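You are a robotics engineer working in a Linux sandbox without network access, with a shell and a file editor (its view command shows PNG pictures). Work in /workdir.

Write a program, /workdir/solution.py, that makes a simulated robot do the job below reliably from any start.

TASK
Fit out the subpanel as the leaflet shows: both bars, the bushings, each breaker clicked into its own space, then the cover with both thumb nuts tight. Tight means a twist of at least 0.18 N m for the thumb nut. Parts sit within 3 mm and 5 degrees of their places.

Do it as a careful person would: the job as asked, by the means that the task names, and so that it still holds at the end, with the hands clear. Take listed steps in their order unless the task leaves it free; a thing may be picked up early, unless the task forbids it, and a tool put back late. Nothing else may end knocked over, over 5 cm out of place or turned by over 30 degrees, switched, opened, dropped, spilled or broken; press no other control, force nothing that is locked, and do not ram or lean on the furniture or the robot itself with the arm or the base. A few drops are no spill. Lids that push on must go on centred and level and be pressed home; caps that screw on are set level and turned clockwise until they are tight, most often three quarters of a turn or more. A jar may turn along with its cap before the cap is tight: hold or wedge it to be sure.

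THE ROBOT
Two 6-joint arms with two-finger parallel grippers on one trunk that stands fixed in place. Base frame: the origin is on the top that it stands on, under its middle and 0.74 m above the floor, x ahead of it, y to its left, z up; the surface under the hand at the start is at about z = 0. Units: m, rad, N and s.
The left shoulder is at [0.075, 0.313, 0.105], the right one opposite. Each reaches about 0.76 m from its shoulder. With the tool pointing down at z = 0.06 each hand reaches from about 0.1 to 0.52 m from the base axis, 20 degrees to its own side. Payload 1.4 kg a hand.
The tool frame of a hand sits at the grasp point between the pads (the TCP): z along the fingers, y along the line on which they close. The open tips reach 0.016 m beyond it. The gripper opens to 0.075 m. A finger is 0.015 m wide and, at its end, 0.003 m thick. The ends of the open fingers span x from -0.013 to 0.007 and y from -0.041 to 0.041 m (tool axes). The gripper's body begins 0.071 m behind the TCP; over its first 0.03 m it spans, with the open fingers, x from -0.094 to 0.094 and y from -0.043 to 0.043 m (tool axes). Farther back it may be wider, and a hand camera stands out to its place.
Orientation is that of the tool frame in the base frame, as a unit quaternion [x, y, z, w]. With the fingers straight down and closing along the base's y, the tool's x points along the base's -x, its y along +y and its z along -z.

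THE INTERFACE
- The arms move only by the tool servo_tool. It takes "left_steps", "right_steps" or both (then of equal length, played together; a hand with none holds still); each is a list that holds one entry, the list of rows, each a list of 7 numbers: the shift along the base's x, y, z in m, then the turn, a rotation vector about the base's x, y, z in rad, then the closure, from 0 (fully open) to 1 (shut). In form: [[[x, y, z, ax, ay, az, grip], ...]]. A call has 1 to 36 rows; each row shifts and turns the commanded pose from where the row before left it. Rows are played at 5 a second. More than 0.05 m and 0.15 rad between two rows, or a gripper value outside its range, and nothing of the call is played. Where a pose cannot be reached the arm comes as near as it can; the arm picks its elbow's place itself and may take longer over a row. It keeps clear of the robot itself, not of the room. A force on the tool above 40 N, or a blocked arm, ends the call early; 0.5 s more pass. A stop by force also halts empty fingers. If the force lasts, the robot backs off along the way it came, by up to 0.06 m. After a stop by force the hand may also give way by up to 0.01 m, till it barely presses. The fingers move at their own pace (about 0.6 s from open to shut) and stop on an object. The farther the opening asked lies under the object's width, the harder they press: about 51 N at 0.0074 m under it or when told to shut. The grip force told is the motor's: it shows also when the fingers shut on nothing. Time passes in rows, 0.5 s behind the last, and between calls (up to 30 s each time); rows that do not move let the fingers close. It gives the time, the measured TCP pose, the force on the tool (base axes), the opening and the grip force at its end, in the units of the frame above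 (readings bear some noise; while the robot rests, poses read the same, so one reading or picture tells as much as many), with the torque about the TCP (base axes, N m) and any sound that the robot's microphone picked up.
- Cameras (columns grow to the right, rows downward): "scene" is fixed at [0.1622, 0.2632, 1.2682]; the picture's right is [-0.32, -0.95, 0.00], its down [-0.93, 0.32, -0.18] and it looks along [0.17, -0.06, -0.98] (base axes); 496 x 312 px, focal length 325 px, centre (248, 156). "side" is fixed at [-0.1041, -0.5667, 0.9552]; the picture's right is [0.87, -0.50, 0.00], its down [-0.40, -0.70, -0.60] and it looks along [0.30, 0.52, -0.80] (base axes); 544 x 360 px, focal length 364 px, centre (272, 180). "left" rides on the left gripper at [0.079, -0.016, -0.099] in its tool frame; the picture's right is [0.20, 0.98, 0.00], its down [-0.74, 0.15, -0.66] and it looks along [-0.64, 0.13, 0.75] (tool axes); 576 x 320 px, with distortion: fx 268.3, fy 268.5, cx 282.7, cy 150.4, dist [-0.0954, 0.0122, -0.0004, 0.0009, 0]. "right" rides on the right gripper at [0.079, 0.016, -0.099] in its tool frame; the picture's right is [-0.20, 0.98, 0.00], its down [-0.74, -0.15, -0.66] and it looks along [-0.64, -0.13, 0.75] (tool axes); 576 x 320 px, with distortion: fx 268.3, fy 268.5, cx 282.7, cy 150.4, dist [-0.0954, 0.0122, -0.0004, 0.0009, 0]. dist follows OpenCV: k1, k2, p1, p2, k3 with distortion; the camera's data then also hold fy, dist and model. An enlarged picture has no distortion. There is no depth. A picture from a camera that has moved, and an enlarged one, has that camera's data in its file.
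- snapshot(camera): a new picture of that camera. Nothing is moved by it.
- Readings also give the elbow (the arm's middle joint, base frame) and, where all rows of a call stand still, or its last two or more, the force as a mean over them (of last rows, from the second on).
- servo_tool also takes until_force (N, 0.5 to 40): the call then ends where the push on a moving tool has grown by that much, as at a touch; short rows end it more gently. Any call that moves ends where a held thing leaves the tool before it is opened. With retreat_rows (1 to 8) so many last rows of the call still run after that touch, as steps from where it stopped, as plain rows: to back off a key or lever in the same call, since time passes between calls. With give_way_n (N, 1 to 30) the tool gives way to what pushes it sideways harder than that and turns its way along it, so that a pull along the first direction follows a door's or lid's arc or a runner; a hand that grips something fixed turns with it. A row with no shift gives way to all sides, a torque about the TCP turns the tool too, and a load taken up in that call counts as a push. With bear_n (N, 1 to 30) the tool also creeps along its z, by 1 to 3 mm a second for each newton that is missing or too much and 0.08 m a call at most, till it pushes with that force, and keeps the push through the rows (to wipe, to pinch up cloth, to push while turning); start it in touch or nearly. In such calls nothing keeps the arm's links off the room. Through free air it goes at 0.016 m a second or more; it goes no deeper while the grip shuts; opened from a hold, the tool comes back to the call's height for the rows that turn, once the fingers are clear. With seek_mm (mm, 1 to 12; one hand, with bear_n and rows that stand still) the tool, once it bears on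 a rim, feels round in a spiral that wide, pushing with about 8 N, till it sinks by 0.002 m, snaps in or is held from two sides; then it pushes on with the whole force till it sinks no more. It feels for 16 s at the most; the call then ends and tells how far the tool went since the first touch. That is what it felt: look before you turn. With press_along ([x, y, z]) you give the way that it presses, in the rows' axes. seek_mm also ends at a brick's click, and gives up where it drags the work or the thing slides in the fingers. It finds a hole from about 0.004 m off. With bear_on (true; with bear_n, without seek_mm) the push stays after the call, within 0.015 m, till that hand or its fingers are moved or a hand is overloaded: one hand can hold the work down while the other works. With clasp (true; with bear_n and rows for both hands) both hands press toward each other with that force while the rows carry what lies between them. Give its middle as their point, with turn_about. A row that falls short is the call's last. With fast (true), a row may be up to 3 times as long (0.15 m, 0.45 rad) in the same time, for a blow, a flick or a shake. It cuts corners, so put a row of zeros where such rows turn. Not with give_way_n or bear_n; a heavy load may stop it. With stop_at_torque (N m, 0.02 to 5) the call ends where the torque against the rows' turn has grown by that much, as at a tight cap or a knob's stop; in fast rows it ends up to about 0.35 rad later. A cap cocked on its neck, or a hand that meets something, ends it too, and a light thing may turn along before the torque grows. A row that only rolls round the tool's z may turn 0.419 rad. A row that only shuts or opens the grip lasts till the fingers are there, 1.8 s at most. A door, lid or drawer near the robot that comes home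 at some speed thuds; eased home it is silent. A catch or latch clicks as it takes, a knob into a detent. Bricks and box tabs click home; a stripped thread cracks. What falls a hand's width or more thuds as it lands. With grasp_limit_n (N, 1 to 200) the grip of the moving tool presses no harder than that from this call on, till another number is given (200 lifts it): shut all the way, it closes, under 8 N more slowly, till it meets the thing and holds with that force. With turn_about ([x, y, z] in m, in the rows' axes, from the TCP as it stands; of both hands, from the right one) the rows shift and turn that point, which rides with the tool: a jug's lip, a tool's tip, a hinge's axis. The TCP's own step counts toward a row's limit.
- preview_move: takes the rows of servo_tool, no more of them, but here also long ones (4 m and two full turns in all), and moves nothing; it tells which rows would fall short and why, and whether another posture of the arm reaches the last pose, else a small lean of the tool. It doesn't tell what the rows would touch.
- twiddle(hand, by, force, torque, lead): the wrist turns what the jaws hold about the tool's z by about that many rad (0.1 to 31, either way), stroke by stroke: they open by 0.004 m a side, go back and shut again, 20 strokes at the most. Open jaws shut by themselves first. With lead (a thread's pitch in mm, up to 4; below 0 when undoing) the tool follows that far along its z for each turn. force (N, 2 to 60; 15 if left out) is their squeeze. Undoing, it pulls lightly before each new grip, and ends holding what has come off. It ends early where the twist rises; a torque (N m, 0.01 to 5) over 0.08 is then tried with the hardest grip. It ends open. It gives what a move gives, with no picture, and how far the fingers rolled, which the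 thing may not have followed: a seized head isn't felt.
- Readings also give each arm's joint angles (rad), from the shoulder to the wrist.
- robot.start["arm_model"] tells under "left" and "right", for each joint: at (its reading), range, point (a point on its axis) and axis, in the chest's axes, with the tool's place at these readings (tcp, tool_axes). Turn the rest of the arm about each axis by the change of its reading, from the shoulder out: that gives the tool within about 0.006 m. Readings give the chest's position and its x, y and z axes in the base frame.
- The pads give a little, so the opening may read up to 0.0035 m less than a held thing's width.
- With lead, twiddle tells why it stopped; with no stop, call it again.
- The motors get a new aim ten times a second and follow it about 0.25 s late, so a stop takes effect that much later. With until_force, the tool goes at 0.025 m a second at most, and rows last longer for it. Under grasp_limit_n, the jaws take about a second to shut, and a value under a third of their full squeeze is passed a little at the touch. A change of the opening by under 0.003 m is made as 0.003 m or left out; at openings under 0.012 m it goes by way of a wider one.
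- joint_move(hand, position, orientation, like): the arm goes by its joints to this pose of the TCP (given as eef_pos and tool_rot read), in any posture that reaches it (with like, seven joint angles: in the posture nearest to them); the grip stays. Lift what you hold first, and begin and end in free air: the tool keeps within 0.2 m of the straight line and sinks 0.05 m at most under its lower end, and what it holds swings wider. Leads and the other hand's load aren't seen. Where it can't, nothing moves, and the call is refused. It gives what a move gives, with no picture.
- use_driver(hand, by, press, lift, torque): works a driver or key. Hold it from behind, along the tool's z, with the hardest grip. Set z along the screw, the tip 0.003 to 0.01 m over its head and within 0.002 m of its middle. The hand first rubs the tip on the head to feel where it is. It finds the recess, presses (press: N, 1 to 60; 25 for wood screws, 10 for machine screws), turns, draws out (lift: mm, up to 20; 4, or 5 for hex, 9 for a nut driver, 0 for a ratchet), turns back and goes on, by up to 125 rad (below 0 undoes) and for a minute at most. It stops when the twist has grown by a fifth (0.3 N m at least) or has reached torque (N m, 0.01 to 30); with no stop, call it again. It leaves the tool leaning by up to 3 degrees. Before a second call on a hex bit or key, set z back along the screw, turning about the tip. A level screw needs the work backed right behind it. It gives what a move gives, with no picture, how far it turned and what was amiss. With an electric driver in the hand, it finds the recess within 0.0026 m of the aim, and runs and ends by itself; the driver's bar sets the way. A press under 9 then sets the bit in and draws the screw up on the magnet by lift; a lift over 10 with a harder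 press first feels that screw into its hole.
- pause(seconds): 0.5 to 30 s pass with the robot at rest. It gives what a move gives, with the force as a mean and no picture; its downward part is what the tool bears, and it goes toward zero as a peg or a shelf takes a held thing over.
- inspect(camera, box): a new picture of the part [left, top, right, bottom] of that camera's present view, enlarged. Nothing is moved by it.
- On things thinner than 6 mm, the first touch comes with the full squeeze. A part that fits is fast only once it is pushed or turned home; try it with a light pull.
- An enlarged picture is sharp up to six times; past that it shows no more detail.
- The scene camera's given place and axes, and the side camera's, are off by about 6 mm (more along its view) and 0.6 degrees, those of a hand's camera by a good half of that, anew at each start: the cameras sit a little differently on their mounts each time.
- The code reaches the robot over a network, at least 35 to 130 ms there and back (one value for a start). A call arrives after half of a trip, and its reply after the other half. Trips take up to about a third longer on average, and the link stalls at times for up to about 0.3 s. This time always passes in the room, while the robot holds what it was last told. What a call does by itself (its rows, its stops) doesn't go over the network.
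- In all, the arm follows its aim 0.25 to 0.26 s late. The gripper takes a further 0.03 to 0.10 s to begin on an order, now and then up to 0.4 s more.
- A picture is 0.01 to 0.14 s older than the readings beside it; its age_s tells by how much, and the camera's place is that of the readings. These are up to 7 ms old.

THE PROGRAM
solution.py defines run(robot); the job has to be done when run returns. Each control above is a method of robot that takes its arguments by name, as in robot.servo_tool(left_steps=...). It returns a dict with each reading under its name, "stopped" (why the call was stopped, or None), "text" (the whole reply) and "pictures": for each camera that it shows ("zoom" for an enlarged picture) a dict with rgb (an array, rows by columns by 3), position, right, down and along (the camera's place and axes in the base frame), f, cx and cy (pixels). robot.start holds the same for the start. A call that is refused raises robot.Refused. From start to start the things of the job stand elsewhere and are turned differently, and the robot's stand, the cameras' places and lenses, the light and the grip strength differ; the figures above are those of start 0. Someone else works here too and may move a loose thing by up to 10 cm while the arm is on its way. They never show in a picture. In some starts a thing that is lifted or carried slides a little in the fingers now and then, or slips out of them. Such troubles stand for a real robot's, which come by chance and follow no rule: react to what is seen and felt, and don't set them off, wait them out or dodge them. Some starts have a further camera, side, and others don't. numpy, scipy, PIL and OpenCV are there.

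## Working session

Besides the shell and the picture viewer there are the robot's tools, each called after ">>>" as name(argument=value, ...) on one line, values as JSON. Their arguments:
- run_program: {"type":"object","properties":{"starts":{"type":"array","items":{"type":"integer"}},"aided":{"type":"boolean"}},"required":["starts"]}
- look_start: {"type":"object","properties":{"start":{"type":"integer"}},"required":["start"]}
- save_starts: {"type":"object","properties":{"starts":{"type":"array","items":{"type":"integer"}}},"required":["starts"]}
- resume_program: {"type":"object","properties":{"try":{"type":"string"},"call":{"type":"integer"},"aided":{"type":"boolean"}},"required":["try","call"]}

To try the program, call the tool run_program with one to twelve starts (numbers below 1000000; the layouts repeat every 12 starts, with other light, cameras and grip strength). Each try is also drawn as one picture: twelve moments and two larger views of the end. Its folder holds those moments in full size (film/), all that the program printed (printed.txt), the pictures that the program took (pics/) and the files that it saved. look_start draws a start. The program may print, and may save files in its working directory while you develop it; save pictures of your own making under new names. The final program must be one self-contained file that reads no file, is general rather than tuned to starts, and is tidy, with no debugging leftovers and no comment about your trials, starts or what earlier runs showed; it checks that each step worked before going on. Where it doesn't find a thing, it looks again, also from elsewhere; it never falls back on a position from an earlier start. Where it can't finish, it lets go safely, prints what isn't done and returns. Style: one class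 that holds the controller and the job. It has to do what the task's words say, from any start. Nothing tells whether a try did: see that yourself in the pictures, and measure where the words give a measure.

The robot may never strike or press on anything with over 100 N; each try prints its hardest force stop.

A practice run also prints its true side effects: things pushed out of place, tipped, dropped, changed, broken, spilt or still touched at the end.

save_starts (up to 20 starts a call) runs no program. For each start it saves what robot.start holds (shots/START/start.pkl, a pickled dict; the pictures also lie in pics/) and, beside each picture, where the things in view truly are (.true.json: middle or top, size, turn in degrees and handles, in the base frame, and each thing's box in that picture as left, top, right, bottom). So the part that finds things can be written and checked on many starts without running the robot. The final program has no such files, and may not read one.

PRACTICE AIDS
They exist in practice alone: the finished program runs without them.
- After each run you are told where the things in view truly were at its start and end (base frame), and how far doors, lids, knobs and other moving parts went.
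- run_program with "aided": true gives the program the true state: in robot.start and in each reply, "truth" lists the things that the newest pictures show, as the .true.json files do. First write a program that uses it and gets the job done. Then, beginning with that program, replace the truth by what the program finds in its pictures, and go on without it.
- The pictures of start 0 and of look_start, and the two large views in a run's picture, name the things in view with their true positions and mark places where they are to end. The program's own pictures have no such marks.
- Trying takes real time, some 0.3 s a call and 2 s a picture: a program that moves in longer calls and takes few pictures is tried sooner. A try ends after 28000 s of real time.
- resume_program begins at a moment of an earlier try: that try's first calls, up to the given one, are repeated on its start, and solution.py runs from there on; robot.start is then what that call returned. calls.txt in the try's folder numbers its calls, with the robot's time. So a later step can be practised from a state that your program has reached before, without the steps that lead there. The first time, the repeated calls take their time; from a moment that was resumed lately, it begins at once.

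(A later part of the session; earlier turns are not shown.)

```bash
cd /workdir; wc -l src/*.py; cat src/a_base.py src/b_shapes.py
```

```text
   178 src/a_base.py
   200 src/b_shapes.py
   166 src/c_view.py
   285 src/d_find.py
   233 src/e_body.py
   260 src/f_sense.py
   289 src/g_move.py
   403 src/h_job.py
  2014 total
"""Fit out a subpanel with two arms: bars, bushings, breakers, cover and thumb nuts."""
from types import SimpleNamespace as NS

import cv2
import numpy as np
from scipy.optimize import least_squares
from scipy.spatial.transform import Rotation

cv2.setNumThreads(1)
inv, norm, rad = np.linalg.inv, np.linalg.norm, np.radians
MM = 0.001
HANDS = ("left", "right")
UP = np.array([0.0, 0.0, 1.0])


# ---------------------------------------------------------------- rigid motions

def rot(vector):
    return cv2.Rodrigues(np.asarray(vector, float))[0]


def rotvec(T):
    return Rotation.from_matrix(T[..., :3, :3]).as_rotvec()


def pose(p=(0, 0, 0), R=None):
    T = np.eye(4)
    T[:3, 3] = p
    if R is not None:
        T[:3, :3] = R
    return T


def turn(axis, angle):
    """Rotation about x, y or z (0, 1, 2) as 4 x 4; the angle may be an array."""
    angle = np.asarray(angle, float)
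    T = np.zeros(angle.shape + (4, 4))
    i, j = (axis + 1) % 3, (axis + 2) % 3
    T[..., axis, axis] = T[..., 3, 3] = 1
    T[..., i, i] = T[..., j, j] = np.cos(angle)
    T[..., j, i] = np.sin(angle)
    T[..., i, j] = -T[..., j, i]
    return T


def rx(degrees):
    return turn(0, rad(degrees))


def ry(degrees):
    return turn(1, rad(degrees))


def rz(degrees):
    return turn(2, rad(degrees))


def mm(x=0, y=0, z=0):
    return pose(np.array([x, y, z]) * MM)


def twist(x):
    return pose(x[:3], rot(x[3:6]))


def untwist(T):
    return np.r_[T[:3, 3], rotvec(T)]


def apply(T, points):
    return points @ np.swapaxes(T[..., :3, :3], -1, -2) + (T[:3, 3] if T.ndim == 2 else T[..., None, :3, 3])


def shifted(T, shift):
    T = T.copy()
    T[..., :3, 3] += shift
    return T


def distance(A, B):
    """Shift (m) and turn (degrees) between two poses."""
    return norm(A[:3, 3] - B[:3, 3]), np.degrees(norm(rotvec(inv(A) @ B)))


def between(A, B, share):
    return pose(A[:3, 3] + share * (B[:3, 3] - A[:3, 3]), rot(share * rotvec(B @ inv(A))) @ A[:3, :3])


def spread(*sizes):
    """A covariance of poses from three shifts (mm) and three turns (degrees)."""
    return np.diag(np.array(sizes) * np.repeat([MM, rad(1)], 3)) ** 2


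# ---------------------------------------------------------------- the arm

SHOULDER_OUT, SHOULDER_UP = 0.02, 0.105
UPPER_ARM, FOREARM, FOREARM_BEND, WRIST_LINK = 0.264, 0.25224, 0.2402, 0.074
WRIST_TO_TCP = np.array([0.044, 0.0, 0.1663])
JOINT_LOW = np.array([-2.58, -1.536, 0.035, -1.536, -1.536, -2.059])
JOINT_HIGH = np.array([2.58, 2.059, 3.054, 1.536, 1.536, 2.059])
DOWN, RAISED = ry(180), (-0.2, 1.5, 1.3)


def links(base, q):
    """Frames of the six links for joint angles q (..., 6); the last one is the tool."""
    q = np.asarray(q, float)
    steps = ((2, q[..., 0], (0, 0, 0)),
             (1, q[..., 1], (SHOULDER_OUT, 0, SHOULDER_UP)),
             (1, q[..., 2] - FOREARM_BEND, (0, 0, UPPER_ARM)),
             (1, q[..., 3] + FOREARM_BEND, (0, 0, FOREARM)),
             (0, q[..., 4], (0, 0, WRIST_LINK)),
             (2, q[..., 5], (0, 0, 0)))
    frames, T = [], base
    for axis, angle, offset in steps:
        T = T @ pose(offset) @ turn(axis, angle)
        frames.append(T)
    return frames + [T @ pose(WRIST_TO_TCP)]


def forward(base, q):
    return links(base, q)[-1]


def upper_limits(elbow):
    """The wrist bends down the less, the straighter the elbow is."""
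    return JOINT_HIGH - np.multiply.outer(0.07 / (np.maximum(elbow, 0.45) - 0.1), np.eye(6)[3])


def inverse(base, T, offsets=0):
    """Joint angles for tool poses T, and how far (rad) they stay from the limits."""
    T = inv(base) @ T
    R = T[..., :3, :3]
    x, y, z = np.moveaxis(T[..., :3, 3] - R @ WRIST_TO_TCP, -1, 0)
    q1 = np.arctan2(y, x)
    c, s = np.cos(q1), np.sin(q1)
    across = c[..., None] * R[..., 1, :] - s[..., None] * R[..., 0, :]
    pitch = np.arctan2(c * R[..., 0, 2] + s * R[..., 1, 2], R[..., 2, 2]) % (2 * np.pi)
    out = np.hypot(x, y) - SHOULDER_OUT - WRIST_LINK * np.sin(pitch)
    up = z - SHOULDER_UP - WRIST_LINK * np.cos(pitch)
    cosine = (out ** 2 + up ** 2 - UPPER_ARM ** 2 - FOREARM ** 2) / (2 * UPPER_ARM * FOREARM)
    elbow = np.arccos(np.clip(cosine, -1, 1))
    q2 = np.arctan2(out, up) - np.arctan2(FOREARM * np.sin(elbow), UPPER_ARM + FOREARM * np.cos(elbow))
    q3 = elbow + FOREARM_BEND
    q = np.stack([q1, q2, q3, pitch - q2 - q3, -np.arcsin(np.clip(across[..., 2], -1, 1)),
                  np.arctan2(across[..., 0], across[..., 1])], -1)
    margin = np.minimum(q - offsets - JOINT_LOW, upper_limits(q3) - q + offsets).min(-1)
    return q, np.minimum(margin, (0.97 - cosine) * 2)


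# What is learnt about an arm: its joints' offsets and give, its base's error, the error that is left, the camera's seat, the load.
OFFSETS, GIVE, BASE, LOCAL, MOUNT, LOAD = slice(0, 6), slice(6, 10), slice(10, 16), slice(16, 22), slice(22, 28), 28
LOCAL_SPREAD = spread(0.6, 0.6, 0.6, 0.25, 0.25, 0.25)
ARM_GUESS = np.r_[np.zeros(6), rad([0.06, 0.14, 0.35, 0.5]), 0, 0, 0, 0, rad(-0.9), np.zeros(14)]
ARM_DOUBT = np.diag(np.r_[rad([1.0, 1.0, 1.0, 3.0, 1.6, 1.6, 0.04, 0.07, 0.2, 0.2]) ** 2, np.diag(spread(20, 15, 10, 0.6, 0.7, 0.2)),
                          np.diag(LOCAL_SPREAD), np.diag(spread(2.5, 2.5, 2.5, 0.3, 0.3, 0.3)), 0])


def bend(base, q, learnt):
    """How far (rad) the joints truly stand from their readings."""
    frames = links(base, q)
    at = [T[:3, 3] for T in frames]
    masses = [(1, (at[1] + at[2]) / 2, 1.2), (2, (at[2] + at[3]) / 2, 1.0), (3, at[4], 0.5),
              (4, at[5] + 0.066 * frames[5][:3, 2], 0.9), (4, at[6], learnt[LOAD])]
    torques = []
    for joint, axis in ((1, 1), (2, 1), (3, 1), (4, 0)):
        x, y, _ = sum(mass * (centre - at[joint]) for link, centre, mass in masses if link >= joint)
        torques.append(9.8 * (x * frames[joint][1, axis] - y * frames[joint][0, axis]))
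    return learnt[OFFSETS] + np.r_[0, learnt[GIVE] * torques, 0]


def true_tool(base, q, learnt):
    """Where the tool truly is when the joints read q."""
    return forward(base @ twist(learnt[BASE]), q + bend(base, q, learnt)) @ twist(learnt[LOCAL])


def rates(function, x):
    """How the values of a function change with each of its arguments."""
    return np.array([function(x + step) - function(x) for step in 1e-5 * np.eye(len(x))]).T / 1e-5


# ---------------------------------------------------------------- shapes (sizes in mm)

def prism(outline, low, high, axis=2):
    """Corners (m) of a convex outline drawn out along an axis."""
    outline = np.array(outline, float)
    ends = [np.c_[outline, np.full(len(outline), h)] for h in (low, high)]
    return np.roll(np.vstack(ends), axis + 1, 1) * MM


def block(x0, x1, y0, y1, z0, z1):
    return prism([(x0, y0), (x1, y0), (x1, y1), (x0, y1)], z0, z1)


def ring(x, y, radius, corners=12):
    a = np.arange(corners) * 2 * np.pi / corners
    return np.c_[x + radius * np.cos(a), y + radius * np.sin(a)]


def faces(solid):
    """Outward normals of a prism's sides, then of its two ends."""
    k = len(solid) // 2
    sides = np.cross(np.roll(solid[:k], -1, 0) - solid[:k], solid[k:] - solid[:k])
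    sides *= np.sign(((solid[:k] - solid.mean(0)) * sides).sum(1))[:, None]
    along = solid[k] - solid[0]
    normals = np.vstack([sides, along, -along])
    return normals / norm(normals, axis=1)[:, None]


def planes(solid):
    k, normals = len(solid) // 2, faces(solid)
    return np.c_[normals, -(normals * solid[list(range(k)) + [k, 0]]).sum(1)]


def inside(hulls, points):
    return np.any([(points @ p[:, :3].T + p[:, 3]).max(1) < 0 for p in hulls], 0)


def shape(solids, marks=(), step=2.0, patch=4.0, mirror=False):
    """Points on the edges and faces of coloured prisms. Of a mark, only the far end shows.

    The upright faces of a mirror-like thing take on the table's colour, so they count for less.
    """
    hulls = [planes(s) for s, _ in solids]
    edges, spots = [], []
    for index, (solid, colour) in enumerate(list(solids) + list(marks)):
        k, N, flat = len(solid) // 2, faces(solid), index >= len(solids)
        for i in range(k):
            j = (i + 1) % k
            lines = [(k + i, k + j, N[k] if flat else N[i], N[k])]
            if not flat:
                lines += [(i, j, N[i], N[k + 1]), (i, k + i, N[i], N[(i - 1) % k])]
            for a, b, n1, n2 in lines:
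                along = solid[b] - solid[a]
                count = max(1, round(norm(along) / (step * MM)))
                edges += [np.r_[solid[a] + along * t, along / norm(along), n1, n2, flat]
                          for t in (np.arange(count) + 0.5) / count]
        if colour and not flat:
            hull = planes(solid)
            for plane, corner in zip(hull, solid[list(range(k)) + [k, 0]]):
                on = solid[np.abs(solid @ plane[:3] + plane[3]) < 1e-6]
                u = (on[1] - on[0]) / norm(on[1] - on[0])
                axes = np.array([u, np.cross(plane[:3], u)])
                low, high = ((on - corner) @ axes.T).min(0), ((on - corner) @ axes.T).max(0)
                counts = np.maximum(1, np.round((high - low) / (patch * MM))).astype(int)
                grid = np.stack(np.meshgrid(*[(np.arange(n) + 0.5) / n for n in counts]), -1).reshape(-1, 2)
                points = corner + (low + grid * (high - low)) @ axes
                points = points[inside([hull], points - 1e-5 * plane[:3]) & ~inside(hulls, points + 1e-4 * plane[:3])]
                tint = np.full(len(points), COLOURS.index(colour))
                for mark, other in marks:
                    if other and faces(mark)[-2] @ plane[:3] > 0.9:
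                        tint[inside([planes(mark)], points - 1e-4 * plane[:3])] = COLOURS.index(other)
                area = np.prod((high - low) / counts) * (0.1 if mirror and abs(plane[2]) < 0.5 else 1)
                spots += [np.r_[p, plane[:3], area, t] for p, t in zip(points, tint)]
    E, S = np.array(edges), np.array(spots)
    P, N1, N2, flat = E[:, :3], E[:, 6:9], E[:, 9:12], E[:, 12] > 0
    one, two, both = (inside(hulls, P + 1e-4 * d) for d in (N1 - N2, N2 - N1, N1 + N2))
    E = E[flat | ~(one | two | both) | ((one ^ two) & both)]
    corners = np.vstack([s for s, _ in solids])
    if mirror:
        E = E[(E[:, 2] > 14 * MM) | (np.arange(len(E)) % 3 == 0)]
    return NS(solids=[s for s, _ in solids], hulls=hulls, corners=corners,
              centre=(corners.min(0) + corners.max(0)) / 2,
              edge=E[:, :3], along=E[:, 3:6], side1=E[:, 6:9], side2=E[:, 9:12],
              rounded=((E[:, 6:9] * E[:, 9:12]).sum(1) > 0.8) & (E[:, 12] == 0),
              spot=S[:, :3], facing=S[:, 3:6], area=S[:, 6], tint=S[:, 7].astype(int))


COLOURS = ["wood", "dark", "grey", "white", "red", "orange", "yellow", "blue", "brass", "brown", "any"]
PITCH, RAIL_X, RAIL_TOP, RIM = 25.4, 26.0, 12.0, 62.0
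BAR_X, BAR_Y, BAR_SEAT = -51.0, 58.0, 26.0
WALL_X, NOTCHES, NOTCH_SEAT = -93.5, (70.0, 0.0, -70.0), 36.0
POST_X, POST_Y, POST_TOP, THREAD = -35.0, 126.0, 77.0, 5.5


def box_shape():
    steel = [block(-95, 95, -145, 145, 0, 3), block(92, 95, -145, 145, 3, RIM), block(-95, -92, -145, 145, 3, 40)]
    cuts = [-145, -82, -58, -12, 12, 58, 82, 145]
    steel += [block(-95, -92, cuts[i], cuts[i + 1], 40, RIM) for i in (0, 2, 4, 6)]
    dark, small = [block(RAIL_X - 44, RAIL_X + 44, -109, 109, 3, RAIL_TOP)], []
    for s in (-1, 1):
        steel.append(block(-92, 92, s * 142, s * 145, 3, RIM))
        lip = [(RAIL_TOP, 37.5), (18, 37.5), (22, 40.5), (22, 44), (RAIL_TOP, 44)]
        dark.append(prism([(z, RAIL_X + s * x) for z, x in lip], -109, 109, 1))
        small.append(block(BAR_X - 7.8, BAR_X + 7.8, s * BAR_Y - 45.8, s * BAR_Y + 45.8, 3, BAR_SEAT))
        small += [prism(ring(BAR_X, s * BAR_Y + y, 2.8), BAR_SEAT, 36) for y in (-32, 32)]
        small += [prism(ring(POST_X, s * POST_Y, 6.5, 16), 3, 61), prism(ring(POST_X, s * POST_Y, 3), 61, POST_TOP)]
    for y in (np.arange(8) - 3.5) * PITCH:
        small += [block(40, 56, y - 0.9, y + 0.9, RAIL_TOP, 23), block(-4, 8, y - 0.9, y + 0.9, RAIL_TOP, 22)]
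    return shape([(s, "any") for s in steel] + [(s, "dark") for s in dark] + [(s, None) for s in small],
                 step=3.0, patch=12.0)


def breaker_shape(colour, poles):
    half = poles * PITCH / 2 - 0.4
    solids = [(block(-37, 37, -half, half, 13, 46), "dark"), (block(-20, 20, 0.1 - half, half - 0.1, 46, 60), colour)]
    middles = (np.arange(poles) - (poles - 1) / 2) * PITCH
    for y in middles:
        solids.append((block(2.7, 10.7, y - 6, y + 6, 60, 69), "dark"))
    for s in (-1, 1):
        foot = [(3.1 + middles[-1], 0), (half - 2, 0), (half, 3), (half, 13), (1.5 + middles[-1], 13), (1.5 + middles[-1], 4)]
        solids.append((prism([(s * y, z) for y, z in foot], -37, 37, 0), "dark"))
    if poles > 1:
        solids.append((block(-37, 37, -11, 11, 0, 13), "dark"))
    return shape(solids, [(prism(ring(-28.5, y, 3.5, 6), 46, 48), None) for y in middles])


def bushing_shape():
    solids = [(block(-11.5, 11.5, -2, 2, 6.5, 26), "red")]
    solids += [(prism([(s * 3.7, 0), (s * 8, 0), (s * 8, 26), (s * 2, 26), (s * 2, 4)], -16, 16, 0), "red") for s in (-1, 1)]
    return shape(solids, [(prism(ring(14, 0, 6.1, 16), 0, s * 8, 1), "dark") for s in (-1, 1)], step=1.5, patch=3.0)


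def bar_shape(colour):
    screws = [(prism(ring(x, 0, 2.9, 8), 15, 17.6), None) for x in range(-20, 21, 10)]
    holes = [(prism(ring(x, 0, 3.6), 0, 15), "dark") for x in (-32, 32)]
    return shape([(block(-45, 45, -7, 7, 0, 15), colour)] + screws, holes, step=1.5, patch=3.5, mirror=colour == "grey")


def nut_shape():
    return shape([(prism(ring(0, 0, 13, 32), 3, 15), "grey"), (prism(ring(0, 0, 7, 8), 0, 3), None)],
                 [(prism(ring(0, 0, 3.3, 16), 3, 15), "dark")], step=1.2, patch=2.5, mirror=True)


def cover_shape():
    sheet = [block(-97, 4.5, -147, 147, 0, 2), block(47.6, 97, -147, 147, 0, 2),
             block(4.5, 47.6, 103.7, 147, 0, 2), block(4.5, 47.6, -147, -103.7, 0, 2), block(-18, -10, -30, 30, 2, 22)]
    marks = [(prism(ring(POST_X, s * POST_Y, 4), 0, 2), None) for s in (-1, 1)]
    marks += [(block(-78.6, -44.7, -55, 55, 0, 2), "white"), (block(-63.7, -44.7, -55, 55, 0, 2), "red")]
    return shape([(s, "grey") for s in sheet], marks, step=3.0, patch=9.0)


def leaflet_shape():
    return shape([(prism([(1, -96), (264, 42), (263, 44), (0, -94)], -210, 210, 1), "any")], step=8.0, patch=22.0)


def carton_shape():
    return shape([(block(-45, 45, -65, 65, 0, 70), "brown")], step=4.0, patch=12.0)


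def resting(s, turned):
    """The pose of a shape that lies on the table, turned so, with its middle over the origin."""
    corners = apply(turned, s.corners)
    return shifted(turned, -np.r_[apply(turned, s.centre)[:2], corners[:, 2].min()])


def settled(k, T):
    """The nearest pose in which a thing lies flat on the table."""
    rest = max(k.rests, key=lambda r: r[2, :3] @ T[2, :3])
    R = T[:3, :3] @ rest[:3, :3].T
    return shifted(turn(2, np.arctan2(R[1, 0] - R[0, 1], R[0, 0] + R[1, 1])) @ rest, apply(T, k.shape.centre) * [1, 1, 0])


def kind(name, s, key, size, rests=(), usual=(0,), symmetry=360, cap=None):
    """A sort of thing: its shape, main colour and rough size (mm), and the ways it can lie."""
    def yaws(rest, step):
        if name in ("box", "leaflet"):
            return range(-42, 43, step)
        return range(0, symmetry if rest == 0 else 360 if cap or name == "bushing" else 180, step)
    rests = [resting(s, turned) for turned in (np.eye(4), *rests)]
    if name == "cover":
        rests = [shifted(rests[0], 10 * MM * UP)]
    return NS(name=name, family=name.split()[-1], shape=s, key=key, size=size * MM, symmetry=symmetry, cap=cap,
              rests=rests, usual=usual, yaws=yaws)


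KINDS = {k.name: k for k in [
    kind("box", box_shape(), "dark", 200),
    kind("cover", cover_shape(), "grey", 200),
    kind("leaflet", leaflet_shape(), "white", 260),
    kind("carton", carton_shape(), "brown", 100, symmetry=180),
    *[kind(colour + " breaker", breaker_shape(colour, poles), "dark", 50, (rx(90), rx(-90), ry(90), ry(-90)), (1, 2), cap=colour)
      for colour, poles in (("orange", 2), ("yellow", 1), ("blue", 1), ("white", 1))],
    kind("bushing", bushing_shape(), "red", 22, (rx(90), rx(180), ry(90)), symmetry=180),
    kind("ground bar", bar_shape("brass"), "brass", 30, (rx(90), rx(-90), rx(180)), symmetry=180),
    kind("neutral bar", bar_shape("grey"), "grey", 30, (rx(90), rx(-90), rx(180)), symmetry=180),
    kind("nut", nut_shape(), "grey", 22, (rx(90),), symmetry=1)]}
MASS = {"cover": 0.5, "breaker": 0.12, "bar": 0.1}
SLAB = shape([(block(-97, 97, -147, 147, 0, 20), "grey")], step=50, patch=50)
```

```bash
cd /workdir; cat src/c_view.py src/d_find.py
```

```text
# ---------------------------------------------------------------- pictures

def view(picture, place=None):
    """An undistorted picture with its camera; place overrides where the camera is said to be."""
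    if place is None:
        axes = np.c_[picture["right"], picture["down"], picture["along"]]
        place = pose(picture["position"], Rotation.from_matrix(axes).as_matrix())
    rgb = np.asarray(picture["rgb"])
    return NS(rgb=rgb, T=place, f=picture["f"], c=np.array([picture["cx"], picture["cy"]]) - 0.5,
              grey=cv2.GaussianBlur(np.sqrt(rgb.astype(np.float32) + 10) * 20, (0, 0), 0.8),
              blind=np.zeros(rgb.shape[:2], np.uint8), strokes={}, odds=None)


def pixels(v, points):
    X = apply(inv(v.T), points)
    return v.c + v.f * X[..., :2] / np.maximum(X[..., 2:], 1e-3)


def on_level(v, uv, height):
    """Where the rays of pixels meet a level plane."""
    rays = np.concatenate([(uv - v.c) / v.f, np.ones(uv.shape[:-1] + (1,))], -1) @ v.T[:3, :3].T
    return v.T[:3, 3] + rays * (height - v.T[2, 3]) / np.minimum(rays[..., 2:], -1e-3)


def paint(image, v, points, value=1):
    """Fill the outline that a convex body has in a picture."""
    points = points[apply(inv(v.T), points)[:, 2] > 0.01]
    if len(points) > 2:
        corners = np.round(pixels(v, points).clip(-5000, 5000)).astype(np.int32)
        cv2.fillConvexPoly(image, cv2.convexHull(corners), value)


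def hidden(hulls, eye, points):
    rays = points - eye
    end = 1 - 0.6 * MM / norm(rays, axis=1)
    out = np.zeros(len(points), bool)
    for hull in hulls:
        rate = rays @ hull[:, :3].T
        with np.errstate(divide="ignore", invalid="ignore"):
            t = -(hull[:, :3] @ eye + hull[:, 3] + 5e-5) / rate
        enter, leave = np.where(rate < 0, t, 0).max(1), np.where(rate > 0, t, 9).min(1)
        out |= (enter < leave) & (enter < end) & (leave > 0)
    return out


def in_sight(v, s, T, points, facing, others=()):
    """Indices of a shape's points that face the camera and that nothing covers."""
    world = apply(T, points)
    uv = pixels(v, world)
    i = np.flatnonzero(facing & (uv > 3).all(1) & (uv < np.array(v.blind.shape[::-1]) - 4).all(1))
    i = i[v.blind[uv[i, 1].astype(int), uv[i, 0].astype(int)] == 0]
    for other, place in [(s, T), *others]:
        back = inv(place)
        i = i[~hidden(other.hulls, apply(back, v.T[:3, 3]), apply(back, world[i]))]
    return i


def seen_edges(v, s, T, others=()):
    rays = apply(inv(T), v.T[:3, 3]) - s.edge
    one, two = (rays * s.side1).sum(1) > 0, (rays * s.side2).sum(1) > 0
    return in_sight(v, s, T, s.edge, np.where(s.rounded, one ^ two, one | two), others)


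def edge_normals(v, s, T, i):
    uv = pixels(v, apply(T, s.edge[i]))
    t = pixels(v, apply(T, s.edge[i] + 1e-4 * s.along[i])) - uv
    t /= norm(t, axis=1)[:, None] + 1e-12
    return uv, np.c_[-t[:, 1], t[:, 0]]


def steps_across(v, uv, n, reach):
    """Offsets and strengths of the changes in colour on short lines across edges."""
    k = np.arange(-reach - 1, reach + 1.01, 0.5)
    profile = 0
    for aside in (-1.5, 0, 1.5):
        grid = ((uv + aside * np.c_[n[:, 1], -n[:, 0]])[:, None] + k[:, None] * n[:, None]).astype(np.float32)
        profile = profile + cv2.remap(v.grey, grid[..., 0], grid[..., 1], cv2.INTER_LINEAR,
                                      borderMode=cv2.BORDER_REPLICATE) / 3
    change = norm(profile[:, 2:] - profile[:, :-2], axis=2)
    before, here, after = change[:, :-2], change[:, 1:-1], change[:, 2:]
    peak = (here >= before) & (here > after)
    offset = k[2:-2] + 0.25 * (before - after) / np.minimum(before - 2 * here + after, -1e-6)
    return np.where(peak, offset, 99), np.where(peak, here, 0)


def about(centre, x):
    """A shift and a turn about a point."""
    R = rot(x[3:])
    return pose(centre + x[:3] - R @ centre, R)


def apart(s, T, old):
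    """The shift and the turn about its middle that bring a shape from an old pose to T."""
    return np.r_[apply(T, s.centre) - apply(old, s.centre), rotvec(T @ inv(old))]


def lever(arm):
    """How a point moves with a shift and a turn about another that lies an arm's length before it."""
    return np.block([[np.eye(3), np.cross(arm, np.eye(3))], [np.zeros((3, 3)), np.eye(3)]])


def pixel_rates(v, points, centre):
    """How the pixels of points move (n, 2, 6) with a shift and a turn about a centre."""
    X = apply(inv(v.T), points)
    pull = (np.eye(2, 3) - X[:, :2, None] / X[:, 2:, None] * UP) * v.f / X[:, 2:, None] @ v.T[:3, :3].T
    return np.concatenate([pull, np.cross((points - centre)[:, None], pull)], -1)


def fit(v, s, T, doubt, reaches=(8, 5, 3, 2), others=(), prior=None):
    """Pull a shape's edges onto the picture's. doubt: the covariance of how far it may be from the prior."""
    prior, weight = T if prior is None else prior, inv(doubt)
    for reach in reaches:
        i = seen_edges(v, s, T, others)
        if len(i) < 12:
            return NS(T=T, match=0.0, count=0, info=np.zeros((6, 6)))
        uv, n = edge_normals(v, s, T, i)
        offset, strength = steps_across(v, uv, n, reach)
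        trust, rows = strength ** 2 / (strength ** 2 + 49), np.arange(len(i))
        for again in range(4):
            world, centre = apply(T, s.edge[i]), apply(T, s.centre)
            now = ((pixels(v, world) - uv) * n).sum(1)
            scale = max(reach / (1.5 + again), 0.7)
            j = (trust * np.sqrt(strength + 5) / (1 + ((offset - now[:, None]) / scale) ** 2)).argmax(1)
            miss = offset[rows, j] - now
            w = trust[rows, j] / (1 + (miss / scale) ** 2) ** 2 / 4
            J = (n[:, :, None] * pixel_rates(v, world, centre)).sum(1)
            info = J.T @ (J * w[:, None])
            T = about(centre, np.linalg.solve(info + weight, J.T @ (w * miss) - weight @ apart(s, T, prior))) @ T
    return NS(T=T, match=float((trust[rows, j] * (np.abs(miss) < 1.2)).mean()), count=len(i), info=info)


def strokes(v, blur):
    """For eight directions, how clearly the picture has an edge across them."""
    if blur not in v.strokes:
        gx, gy = cv2.Sobel(v.grey, cv2.CV_32F, 1, 0) / 8, cv2.Sobel(v.grey, cv2.CV_32F, 0, 1) / 8
        xx, xy, yy = (gx * gx).sum(2), (gx * gy).sum(2), (gy * gy).sum(2)
        maps = []
        for a in np.arange(8) * np.pi / 8:
            share = (np.cos(a) ** 2 * xx + np.sin(2 * a) * xy + np.sin(a) ** 2 * yy) / (xx + yy + 40)
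            maps.append(cv2.GaussianBlur((share * share * share * (v.blind == 0)).astype(np.float32), (0, 0), blur))
        v.strokes[blur] = np.array(maps)
    return v.strokes[blur]


def lookup(maps, layer, uv):
    at = np.rint(uv).astype(int)
    return maps[layer, at[..., 1].clip(0, maps.shape[1] - 1), at[..., 0].clip(0, maps.shape[2] - 1)]


def edge_scores(v, s, T, shifts, others=(), blur=1.5):
    """How well a shape's edges lie on the picture's, for each of some shifts."""
    i = seen_edges(v, s, T, others)
    if len(i) < 12:
        return np.zeros(len(shifts))
    i = i[::max(1, len(i) // 200)]
    _, n = edge_normals(v, s, T, i)
    layer = np.round(np.arctan2(n[:, 1], n[:, 0]) * 8 / np.pi).astype(int) % 8
    return lookup(strokes(v, blur), layer, pixels(v, apply(T, s.edge[i]) + shifts[:, None])).mean(1)


def grid(reach, step, axes=((1, 0, 0), (0, 1, 0))):
    """Shifts (m) on a square grid in a plane; reach and step in mm."""
    k = np.arange(-int(reach / step), int(reach / step) + 1) * step * MM
    return np.stack(np.meshgrid(k, k), -1).reshape(-1, 2) @ np.array(axes, float)


# ---------------------------------------------------------------- finding things on the table

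# Logarithms of brightness, red / green and blue / green against the wood: mean, then spread.
TONES = [("wood", (0.0, 0.0, 0.0), (0.05, 0.015, 0.033)), ("wood", (-0.15, 0.02, -0.04), (0.13, 0.022, 0.045)),
         ("dark", (-0.70, -0.02, 0.08), (0.20, 0.04, 0.07)), ("grey", (-0.06, -0.05, 0.10), (0.17, 0.025, 0.04)),
         ("white", (0.17, -0.04, 0.08), (0.10, 0.03, 0.05)), ("red", (-0.70, 0.70, 0.0), (0.25, 0.20, 0.10)),
         ("orange", (-0.25, 0.32, -0.50), (0.20, 0.08, 0.16)), ("yellow", (0.0, 0.03, -0.72), (0.22, 0.06, 0.20)),
         ("blue", (-0.35, -0.32, 0.46), (0.22, 0.12, 0.14)), ("brass", (-0.32, 0.15, -0.50), (0.22, 0.05, 0.15)),
         ("brown", (-0.22, 0.11, -0.21), (0.20, 0.035, 0.06))]
ALIKE = [("grey", "white"), ("yellow", "brass")]


def bare_wood(v, tone):
    """The tone that the bare table has across a picture."""
    small = tone[2::4, 2::4]
    uv = np.stack(np.meshgrid(np.arange(small.shape[1]), np.arange(small.shape[0])), -1) * 4.0 + 2
    place = on_level(v, uv, 0.0)
    table = (v.blind[2::4, 2::4] == 0) & (np.abs(place[..., 0] - 0.3) < 0.36) & (np.abs(place[..., 1]) < 0.95)
    if table.sum() < 100:
        table[:] = True
    warmth = small[..., 1] - small[..., 2]
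    light = table & (small[..., 0] > np.percentile(small[table][:, 0], 80) - 0.4)
    near = light & (warmth >= np.percentile(warmth[light], 50))
    wood = np.zeros_like(small) + np.median(small[near], 0)
    span = float(np.sqrt(table.sum()))
    for blur, width in ((span / 4, 2.0), (span / 7, 1.5), (span / 12, 1.2), (span / 20, 1.0)):
        off = (small - wood) / width
        near = (v.blind[2::4, 2::4] == 0) & (np.abs(off) < [0.15, 0.04, 0.08]).all(-1) & (off[..., 2] - off[..., 1] < 0.06 / width)
        near = near.astype(np.float32) * np.where(table, 1, 0.3).astype(np.float32)
        wood += (cv2.GaussianBlur((small - wood) * near[..., None], (0, 0), blur)
                 / (cv2.GaussianBlur(near, (0, 0), blur)[..., None] + 0.05))
    return cv2.resize(wood, tone.shape[1::-1])


def read_colours(v):
    """For each colour and pixel, how strongly the pixel speaks for it (1) or against it (-1)."""
    logs = np.log(cv2.GaussianBlur(v.rgb.astype(np.float32), (0, 0), 0.8) + 4)
    tone = np.dstack([logs[..., 1], logs[..., 0] - logs[..., 1], logs[..., 2] - logs[..., 1]])
    tone -= bare_wood(v, tone)
    like = np.zeros((len(COLOURS),) + tone.shape[:2], np.float32)
    for colour, mean, width in TONES:
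        far = sum(((tone[..., k] - mean[k]) / width[k]) ** 2 for k in range(3))
        like[COLOURS.index(colour)] += (1 + far / 8) ** -5.5 / np.prod(width) ** 0.5
    like /= like.sum(0) + 1e-9
    for pair in ALIKE:
        both = [COLOURS.index(c) for c in pair]
        like[both] = like[both].sum(0)
    like[COLOURS.index("any")] = 1 - like[0]
    v.odds = (like - like[0]) * (v.blind == 0)
    v.odds[0] = -v.odds[COLOURS.index("any")]
    change = (cv2.Sobel(v.grey, cv2.CV_32F, 1, 0) ** 2 + cv2.Sobel(v.grey, cv2.CV_32F, 0, 1) ** 2).sum(2) / 64
    v.sharp = change / (change + 100)


def blot(v, bodies, grow=0):
    """Take convex bodies out of a picture."""
    mask = np.zeros_like(v.blind)
    for body in bodies:
        paint(mask, v, body)
    mask = cv2.dilate(mask, np.ones((2 * grow + 1,) * 2, np.uint8))
    v.blind |= mask
    for maps in [v.odds] * (v.odds is not None) + list(v.strokes.values()):
        maps[:, mask > 0] = 0


def solids_of(thing):
    return [apply(thing.T, solid) for solid in thing.kind.shape.solids]


def facing_spots(v, s, T, most=150):
    """Places, colours and shares of the points on a shape's near faces."""
    rays = apply(inv(T), v.T[:3, 3]) - s.spot
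    area = s.area * (rays * s.facing).sum(1) / norm(rays, axis=1)
    i = np.flatnonzero(area > 0.05 * s.area)
    i = i[np.argsort((i * 0.618034) % 1)[:most]]
    return apply(T, s.spot[i]), s.tint[i], area[i] / area[i].sum()


def around(v, k, T):
    """Points on the table just outside a thing's outline."""
    outline = cv2.convexHull(pixels(v, apply(T, k.shape.corners)).astype(np.float32))[:, 0]
    outline = np.vstack([outline, outline[:1]])
    length = np.r_[0, np.cumsum(norm(np.diff(outline, axis=0), axis=1))]
    at = np.linspace(0, length[-1], 40, endpoint=False)
    points = on_level(v, np.c_[np.interp(at, length, outline[:, 0]), np.interp(at, length, outline[:, 1])], 0.0)
    along = np.roll(points, -1, 0) - np.roll(points, 1, 0)
    out = np.cross(along, UP) / (norm(along, axis=1)[:, None] + 1e-9)
    return points + out * np.sign(((points - points.mean(0)) * out).sum()) * (3 * MM + 0.06 * k.size)


def colour_scores(v, k, T, shifts):
    points, tint, share = facing_spots(v, k.shape, T)
    return (lookup(v.odds, tint, pixels(v, points + shifts[:, None])) @ share
            + 0.4 * lookup(v.odds, 0, pixels(v, around(v, k, T) + shifts[:, None])).mean(1))


def judge(v, k, T, others=()):
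    """How well a thing explains the picture, by colour and edges, and how much of it shows."""
    s, eye = k.shape, apply(inv(T), v.T[:3, 3])
    area = s.area * ((eye - s.spot) * s.facing).sum(1) / norm(eye - s.spot, axis=1)
    front = np.flatnonzero(area > 0)
    front = front[~hidden(s.hulls, eye, s.spot[front])]
    i = in_sight(v, s, T, s.spot, area > 0, others)
    found = NS(kind=k, T=T, shown=area[i].sum() / max(area[front].sum(), 1e-9), colour=0.0, cap=0.0, edges=0.0, score=0.0)
    if len(i) >= 8:
        odds = lookup(v.odds, s.tint[i], pixels(v, apply(T, s.spot[i])))
        cap = s.tint[i] == COLOURS.index(k.cap or ("dark" if k.name in ("nut", "neutral bar") else k.key))
        found.colour = float(odds @ area[i] / area[i].sum())
        found.cap = float(odds[cap].mean()) if cap.any() else 0.0
        found.edges = fit(v, s, T, spread(*[0.2] * 6), (2,), others).match
        bare = lookup(v.odds, 0, pixels(v, around(v, k, T))).mean()
        found.score = 0.5 * found.colour + 0.2 * found.cap + 0.2 * bare + 1.5 * found.edges + 0.2 * min(found.shown, 0.7)
    return found


def toggle_vote(v, s, T, others=()):
    """Between 1 and -1: whether a picture shows a breaker's dark toggle where it should be, or on the opposite side."""
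    light, levels = np.log(v.rgb.max(2) + 10.0)[None], []
    parts = [[hull for hull, solid in zip(s.hulls, s.solids) if round(solid[:, 2].max() / MM) == top] for top in (46, 60, 69)]
    for place, opposite in ((T, T @ rz(180)), (T @ rz(180), T)):
        facing = ((apply(inv(place), v.T[:3, 3]) - s.spot) * s.facing).sum(1) > 0
        points = apply(place, s.spot[in_sight(v, s, place, s.spot, facing & (s.spot[:, 2] > 61 * MM), others)])
        eye, beyond = apply(inv(opposite), v.T[:3, 3]), apply(inv(opposite), 2 * points - v.T[:3, 3])
        body, cap, toggle = (hidden(hulls, eye, beyond) for hulls in parts)
        points = points[~toggle & (cap | ~body)]
        if len(points) < 3:
            return 0.0
        levels.append(np.median(lookup(light, 0, pixels(v, points))))
    contrast = levels[1] - levels[0]
    return float(np.sign(contrast) * np.clip(abs(contrast) / 0.4 - 0.6, 0, 1) * min(1, v.f / norm(v.T[:3, 3] - T[:3, 3]) / 2500))


def level_spread(k):
    """How far a thing on the table may be from a first guess; the cover can lie aslant on its stand."""
    return spread(*{"cover": (8, 8, 6, 2.5, 2.5, 8), "leaflet": (8, 8, 3, 0.5, 1, 4)}.get(k.name, (6, 6, 0.5, 0.3, 0.3, 8)))


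def polish(v, k, T, reach, swing):
    """The best fit within some mm and degrees of a pose on the table."""
    s, shifts = k.shape, grid(reach, reach / 4)
    blur = max(1.5, round(reach / 10 * MM * v.f / norm(v.T[:3, 3] - T[:3, 3])))
    trials = [about(apply(T, s.centre), np.r_[0, 0, 0, 0, 0, rad(a)]) @ T for a in np.linspace(-swing, swing, 5)]
    scores = np.array([0.5 * colour_scores(v, k, t, shifts) + edge_scores(v, s, t, shifts, blur=blur) * blur / 1.5 for t in trials])
    a, b = np.unravel_index(scores.argmax(), scores.shape)
    return judge(v, k, fit(v, s, shifted(trials[a], shifts[b]), level_spread(k), (2 * blur + 2, blur + 2, 2)).T)


def search_at(v, k, seed, rests):
    """The best ways for a thing to lie where its main colour shows at a pixel."""
    s, tries = k.shape, []
    reach = max(0.4 * k.size, norm(s.centre - s.corners, axis=1).max() - k.size / 2) / MM
    shifts, step = grid(reach, reach / (5 if reach < 25 else 8)), 10 if k.size < 0.1 else 6
    for r in rests:
        for yaw in k.yaws(r, step):
            T = rz(yaw) @ k.rests[r]
            T = shifted(T, on_level(v, seed, 0.0) * [1, 1, 0])
            points, tint, share = facing_spots(v, s, T)
            share = share * ((tint == COLOURS.index(k.key)) + 1e-6)
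            middle = share @ points / share.sum()
            T = shifted(T, on_level(v, seed, middle[2]) - middle)
            scores = colour_scores(v, k, T, shifts)
            if k.key == "grey":
                scores += 2 * edge_scores(v, s, T, shifts)
            tries.append((scores.max(), shifted(T, shifts[scores.argmax()])))
    tries.sort(key=lambda t: -t[0])
    picked = []
    for score, T in tries:
        if score > max(0.2, 0.75 * tries[0][0]) and len(picked) < 5 and all(distance(T, o)[1] > 2.2 * step for o in picked):
            picked.append(T)
    return [polish(v, k, T, max(reach / 5, 3), step * 0.7) for T in picked]


def seeds(v, k):
    """Pixels within the arms' reach where a thing's main colour and edges are densest, the best first."""
    size = k.size * v.f / norm(v.T[:3, 3] - on_level(v, np.array(v.blind.shape[::-1]) / 2, 0.0))
    shrink = max(1, int(size / 8))
    colour, sharp = (cv2.GaussianBlur(cv2.resize(m, None, fx=1 / shrink, fy=1 / shrink, interpolation=cv2.INTER_AREA),
                                      (0, 0), size / shrink / 3.5)
                     for m in (v.odds[COLOURS.index(k.key)].clip(0, 1), v.sharp * (v.blind == 0)))
    pale = k.key in ("grey", "white")
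    dense = (colour + 0.1) * sharp if pale else colour
    rows, columns = np.nonzero((dense >= cv2.dilate(dense, np.ones((5, 5), np.uint8))) & (dense > (0.015 if pale else 0.15)))
    uv = ((np.c_[columns, rows] + 0.5) * shrink - 0.5)[np.argsort(-dense[rows, columns])]
    x, y, _ = on_level(v, uv, 0.0).T
    return uv[(x > -0.13) & (np.hypot(x - 0.06, np.abs(y) - 0.3) < 0.7 + k.size)], size


PLAUSIBLE, CERTAIN = 1.35, 1.85


def plausible(found, cap=0.0):
    return found.score > PLAUSIBLE and found.shown > 0.35 and (found.kind.cap is None or found.cap > cap)


def find(v, kinds, most, every_rest, refuted):
    """Up to so many things of these kinds, which share their main colour. Each is taken out of the picture.

    Refuted are pairs of a kind and a point where a closer look has shown that it is not.
    """
    def credible(f):
        return plausible(f) and all(k is not f.kind or norm(point - apply(f.T, k.shape.centre)) > 0.012 for k, point in refuted)
    things, doubtful, tried = [], [], []
    while len(things) < most:
        points, size = seeds(v, kinds[0])
        fresh = [p for p in points if all(norm(p - old) > size / 4 for old in tried)]
        if fresh and len(tried) < 2 * most + 8:
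            tried.append(fresh[0])
            (x, y), r = fresh[0].astype(int), int(size) + 1
            for k in kinds:
                window = v.odds[COLOURS.index(k.cap or "any"), max(0, y - r):y + r, max(0, x - r):x + r]
                if (window > 0.5).sum() > 0.02 * size ** 2:
                    doubtful += search_at(v, k, fresh[0], range(len(k.rests)) if every_rest else k.usual)
            if not any(f.score > CERTAIN and credible(f) for f in doubtful):
                continue
        doubtful = sorted(filter(credible, doubtful), key=lambda f: -f.score)
        if not doubtful:
            break
        things.append(doubtful.pop(0))
        blot(v, solids_of(things[-1]), 12 if kinds[0].name == "leaflet" else 2)
        doubtful = [judge(v, f.kind, f.T) for f in doubtful]
    return things


# The leaflet's title and drawings: from, to across the sheet, and from, to up its slope (mm).
PRINT = np.array([(-72, 195, 270, 290), (112, 188, 195, 245), (12, 88, 188, 235), (-88, -12, 188, 235), (-200, -130, 178, 222),
                  (105, 195, 88, 135), (28, 100, 88, 140), (-85, -16, 100, 145), (-188, -112, 100, 145),
                  (55, 148, 12, 68), (-152, -50, 3, 71)])


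def find_leaflet(v):
    """The leaflet, by the pattern of its print; as a list, which is empty if it is not there."""
    y, up = np.stack(np.meshgrid(np.arange(-200, 201, 20), np.arange(8, 297, 20))).reshape(2, -1, 1)
    paper = ~((y > PRINT[:, 0]) & (y < PRINT[:, 1]) & (up > PRINT[:, 2]) & (up < PRINT[:, 3])).any(1)
    sheet = np.c_[-96 + 0.4646 * up, y, 0.8855 * up] * MM
    light = np.pad([cv2.GaussianBlur(v.grey[..., 1], (0, 0), 5), v.blind == 0], ((0, 0), (1, 1), (1, 1)))

    def likeness(T, shifts):
        uv = pixels(v, apply(T, sheet) + shifts[:, None]) + 1
        seen = lookup(light, 1, uv)
        a, b = (seen * (x - (seen * x).sum(1)[:, None] / (seen.sum(1)[:, None] + 1)) for x in (lookup(light, 0, uv), paper))
        return (a * b).sum(1) / (norm(a, axis=1) * norm(b, axis=1) + 1) * np.sqrt(seen.mean(1))

    T, shifts = np.eye(4), grid(900, 20) + [0.65, 0, 0]
    for shifts, yaws in ((shifts[np.abs(shifts[:, 0] - 0.7) < 0.22], range(-35, 36, 7)), (grid(16, 4), range(-4, 5))):
        scores = np.array([likeness(T @ rz(yaw), shifts) for yaw in yaws])
        i, j = np.unravel_index(scores.argmax(), scores.shape)
        T = shifted(T @ rz(yaws[i]), shifts[j])
    return [NS(kind=KINDS["leaflet"], T=T, score=2 + scores.max())] * int(scores.max() > 0.45)


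def track(v, k, T, doubt, others=()):
    """The best fit of a thing that is expected at T, give or take a covariance."""
    s, rng, starts = k.shape, np.random.default_rng(0), [T]
    i = seen_edges(v, s, T, others)
    if len(i) < 12:
        return fit(v, s, T, doubt, (2,), others)
    i = i[::max(1, len(i) // 120)]
    centre, root = apply(T, s.centre), np.linalg.cholesky(doubt)
    uv, n = edge_normals(v, s, T, i)
    layer = np.round(np.arctan2(n[:, 1], n[:, 0]) * 8 / np.pi).astype(int) % 8
    rates = pixel_rates(v, apply(T, s.edge[i]), centre) @ root
    wander = np.sqrt((rates ** 2).sum((1, 2)).mean())
    if wander > 1.2:
        points, tint, share = facing_spots(v, s, T, 80)
        spots, spot_rates = pixels(v, points), pixel_rates(v, points, centre) @ root
        draws, width = 1.5 * rng.normal(size=(int(min(150 * wander, 3000)), 6)), 1.5
        for blur in [b for b in (6, 3) if b < wander / 2] + [1.5, 1.5]:
            scores = lookup(strokes(v, blur), layer, uv + np.moveaxis(rates @ draws.T, -1, 0)).mean(1) * blur / 1.5
            if v.odds is not None:
                scores += 0.3 * lookup(v.odds, tint, spots + np.moveaxis(spot_rates @ draws.T, -1, 0)) @ share
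            best = draws[np.argsort(0.001 * (draws ** 2).sum(1) - scores)[:20]]
            width *= 0.45
            draws = np.vstack([best, np.repeat(best, 25, 0) + width * rng.normal(size=(500, 6))])
        picked = [np.zeros(6)]
        for draw in best:
            if len(picked) < 3 and all(np.sqrt(((rates @ (draw - old)) ** 2).sum(1).mean()) > 2.5 for old in picked):
                picked.append(draw)
        starts = [about(centre, root @ draw) @ T for draw in picked]
    fits = [fit(v, s, start, 4 * doubt, (5, 3, 2) if wander > 1.2 else (3, 2), others, T) for start in starts]
    for f in fits:
        off = apart(s, f.T, T)
        f.surprise = off @ np.linalg.solve(doubt, off)
    return max(fits, key=lambda f: f.match - 0.002 * f.surprise)
```

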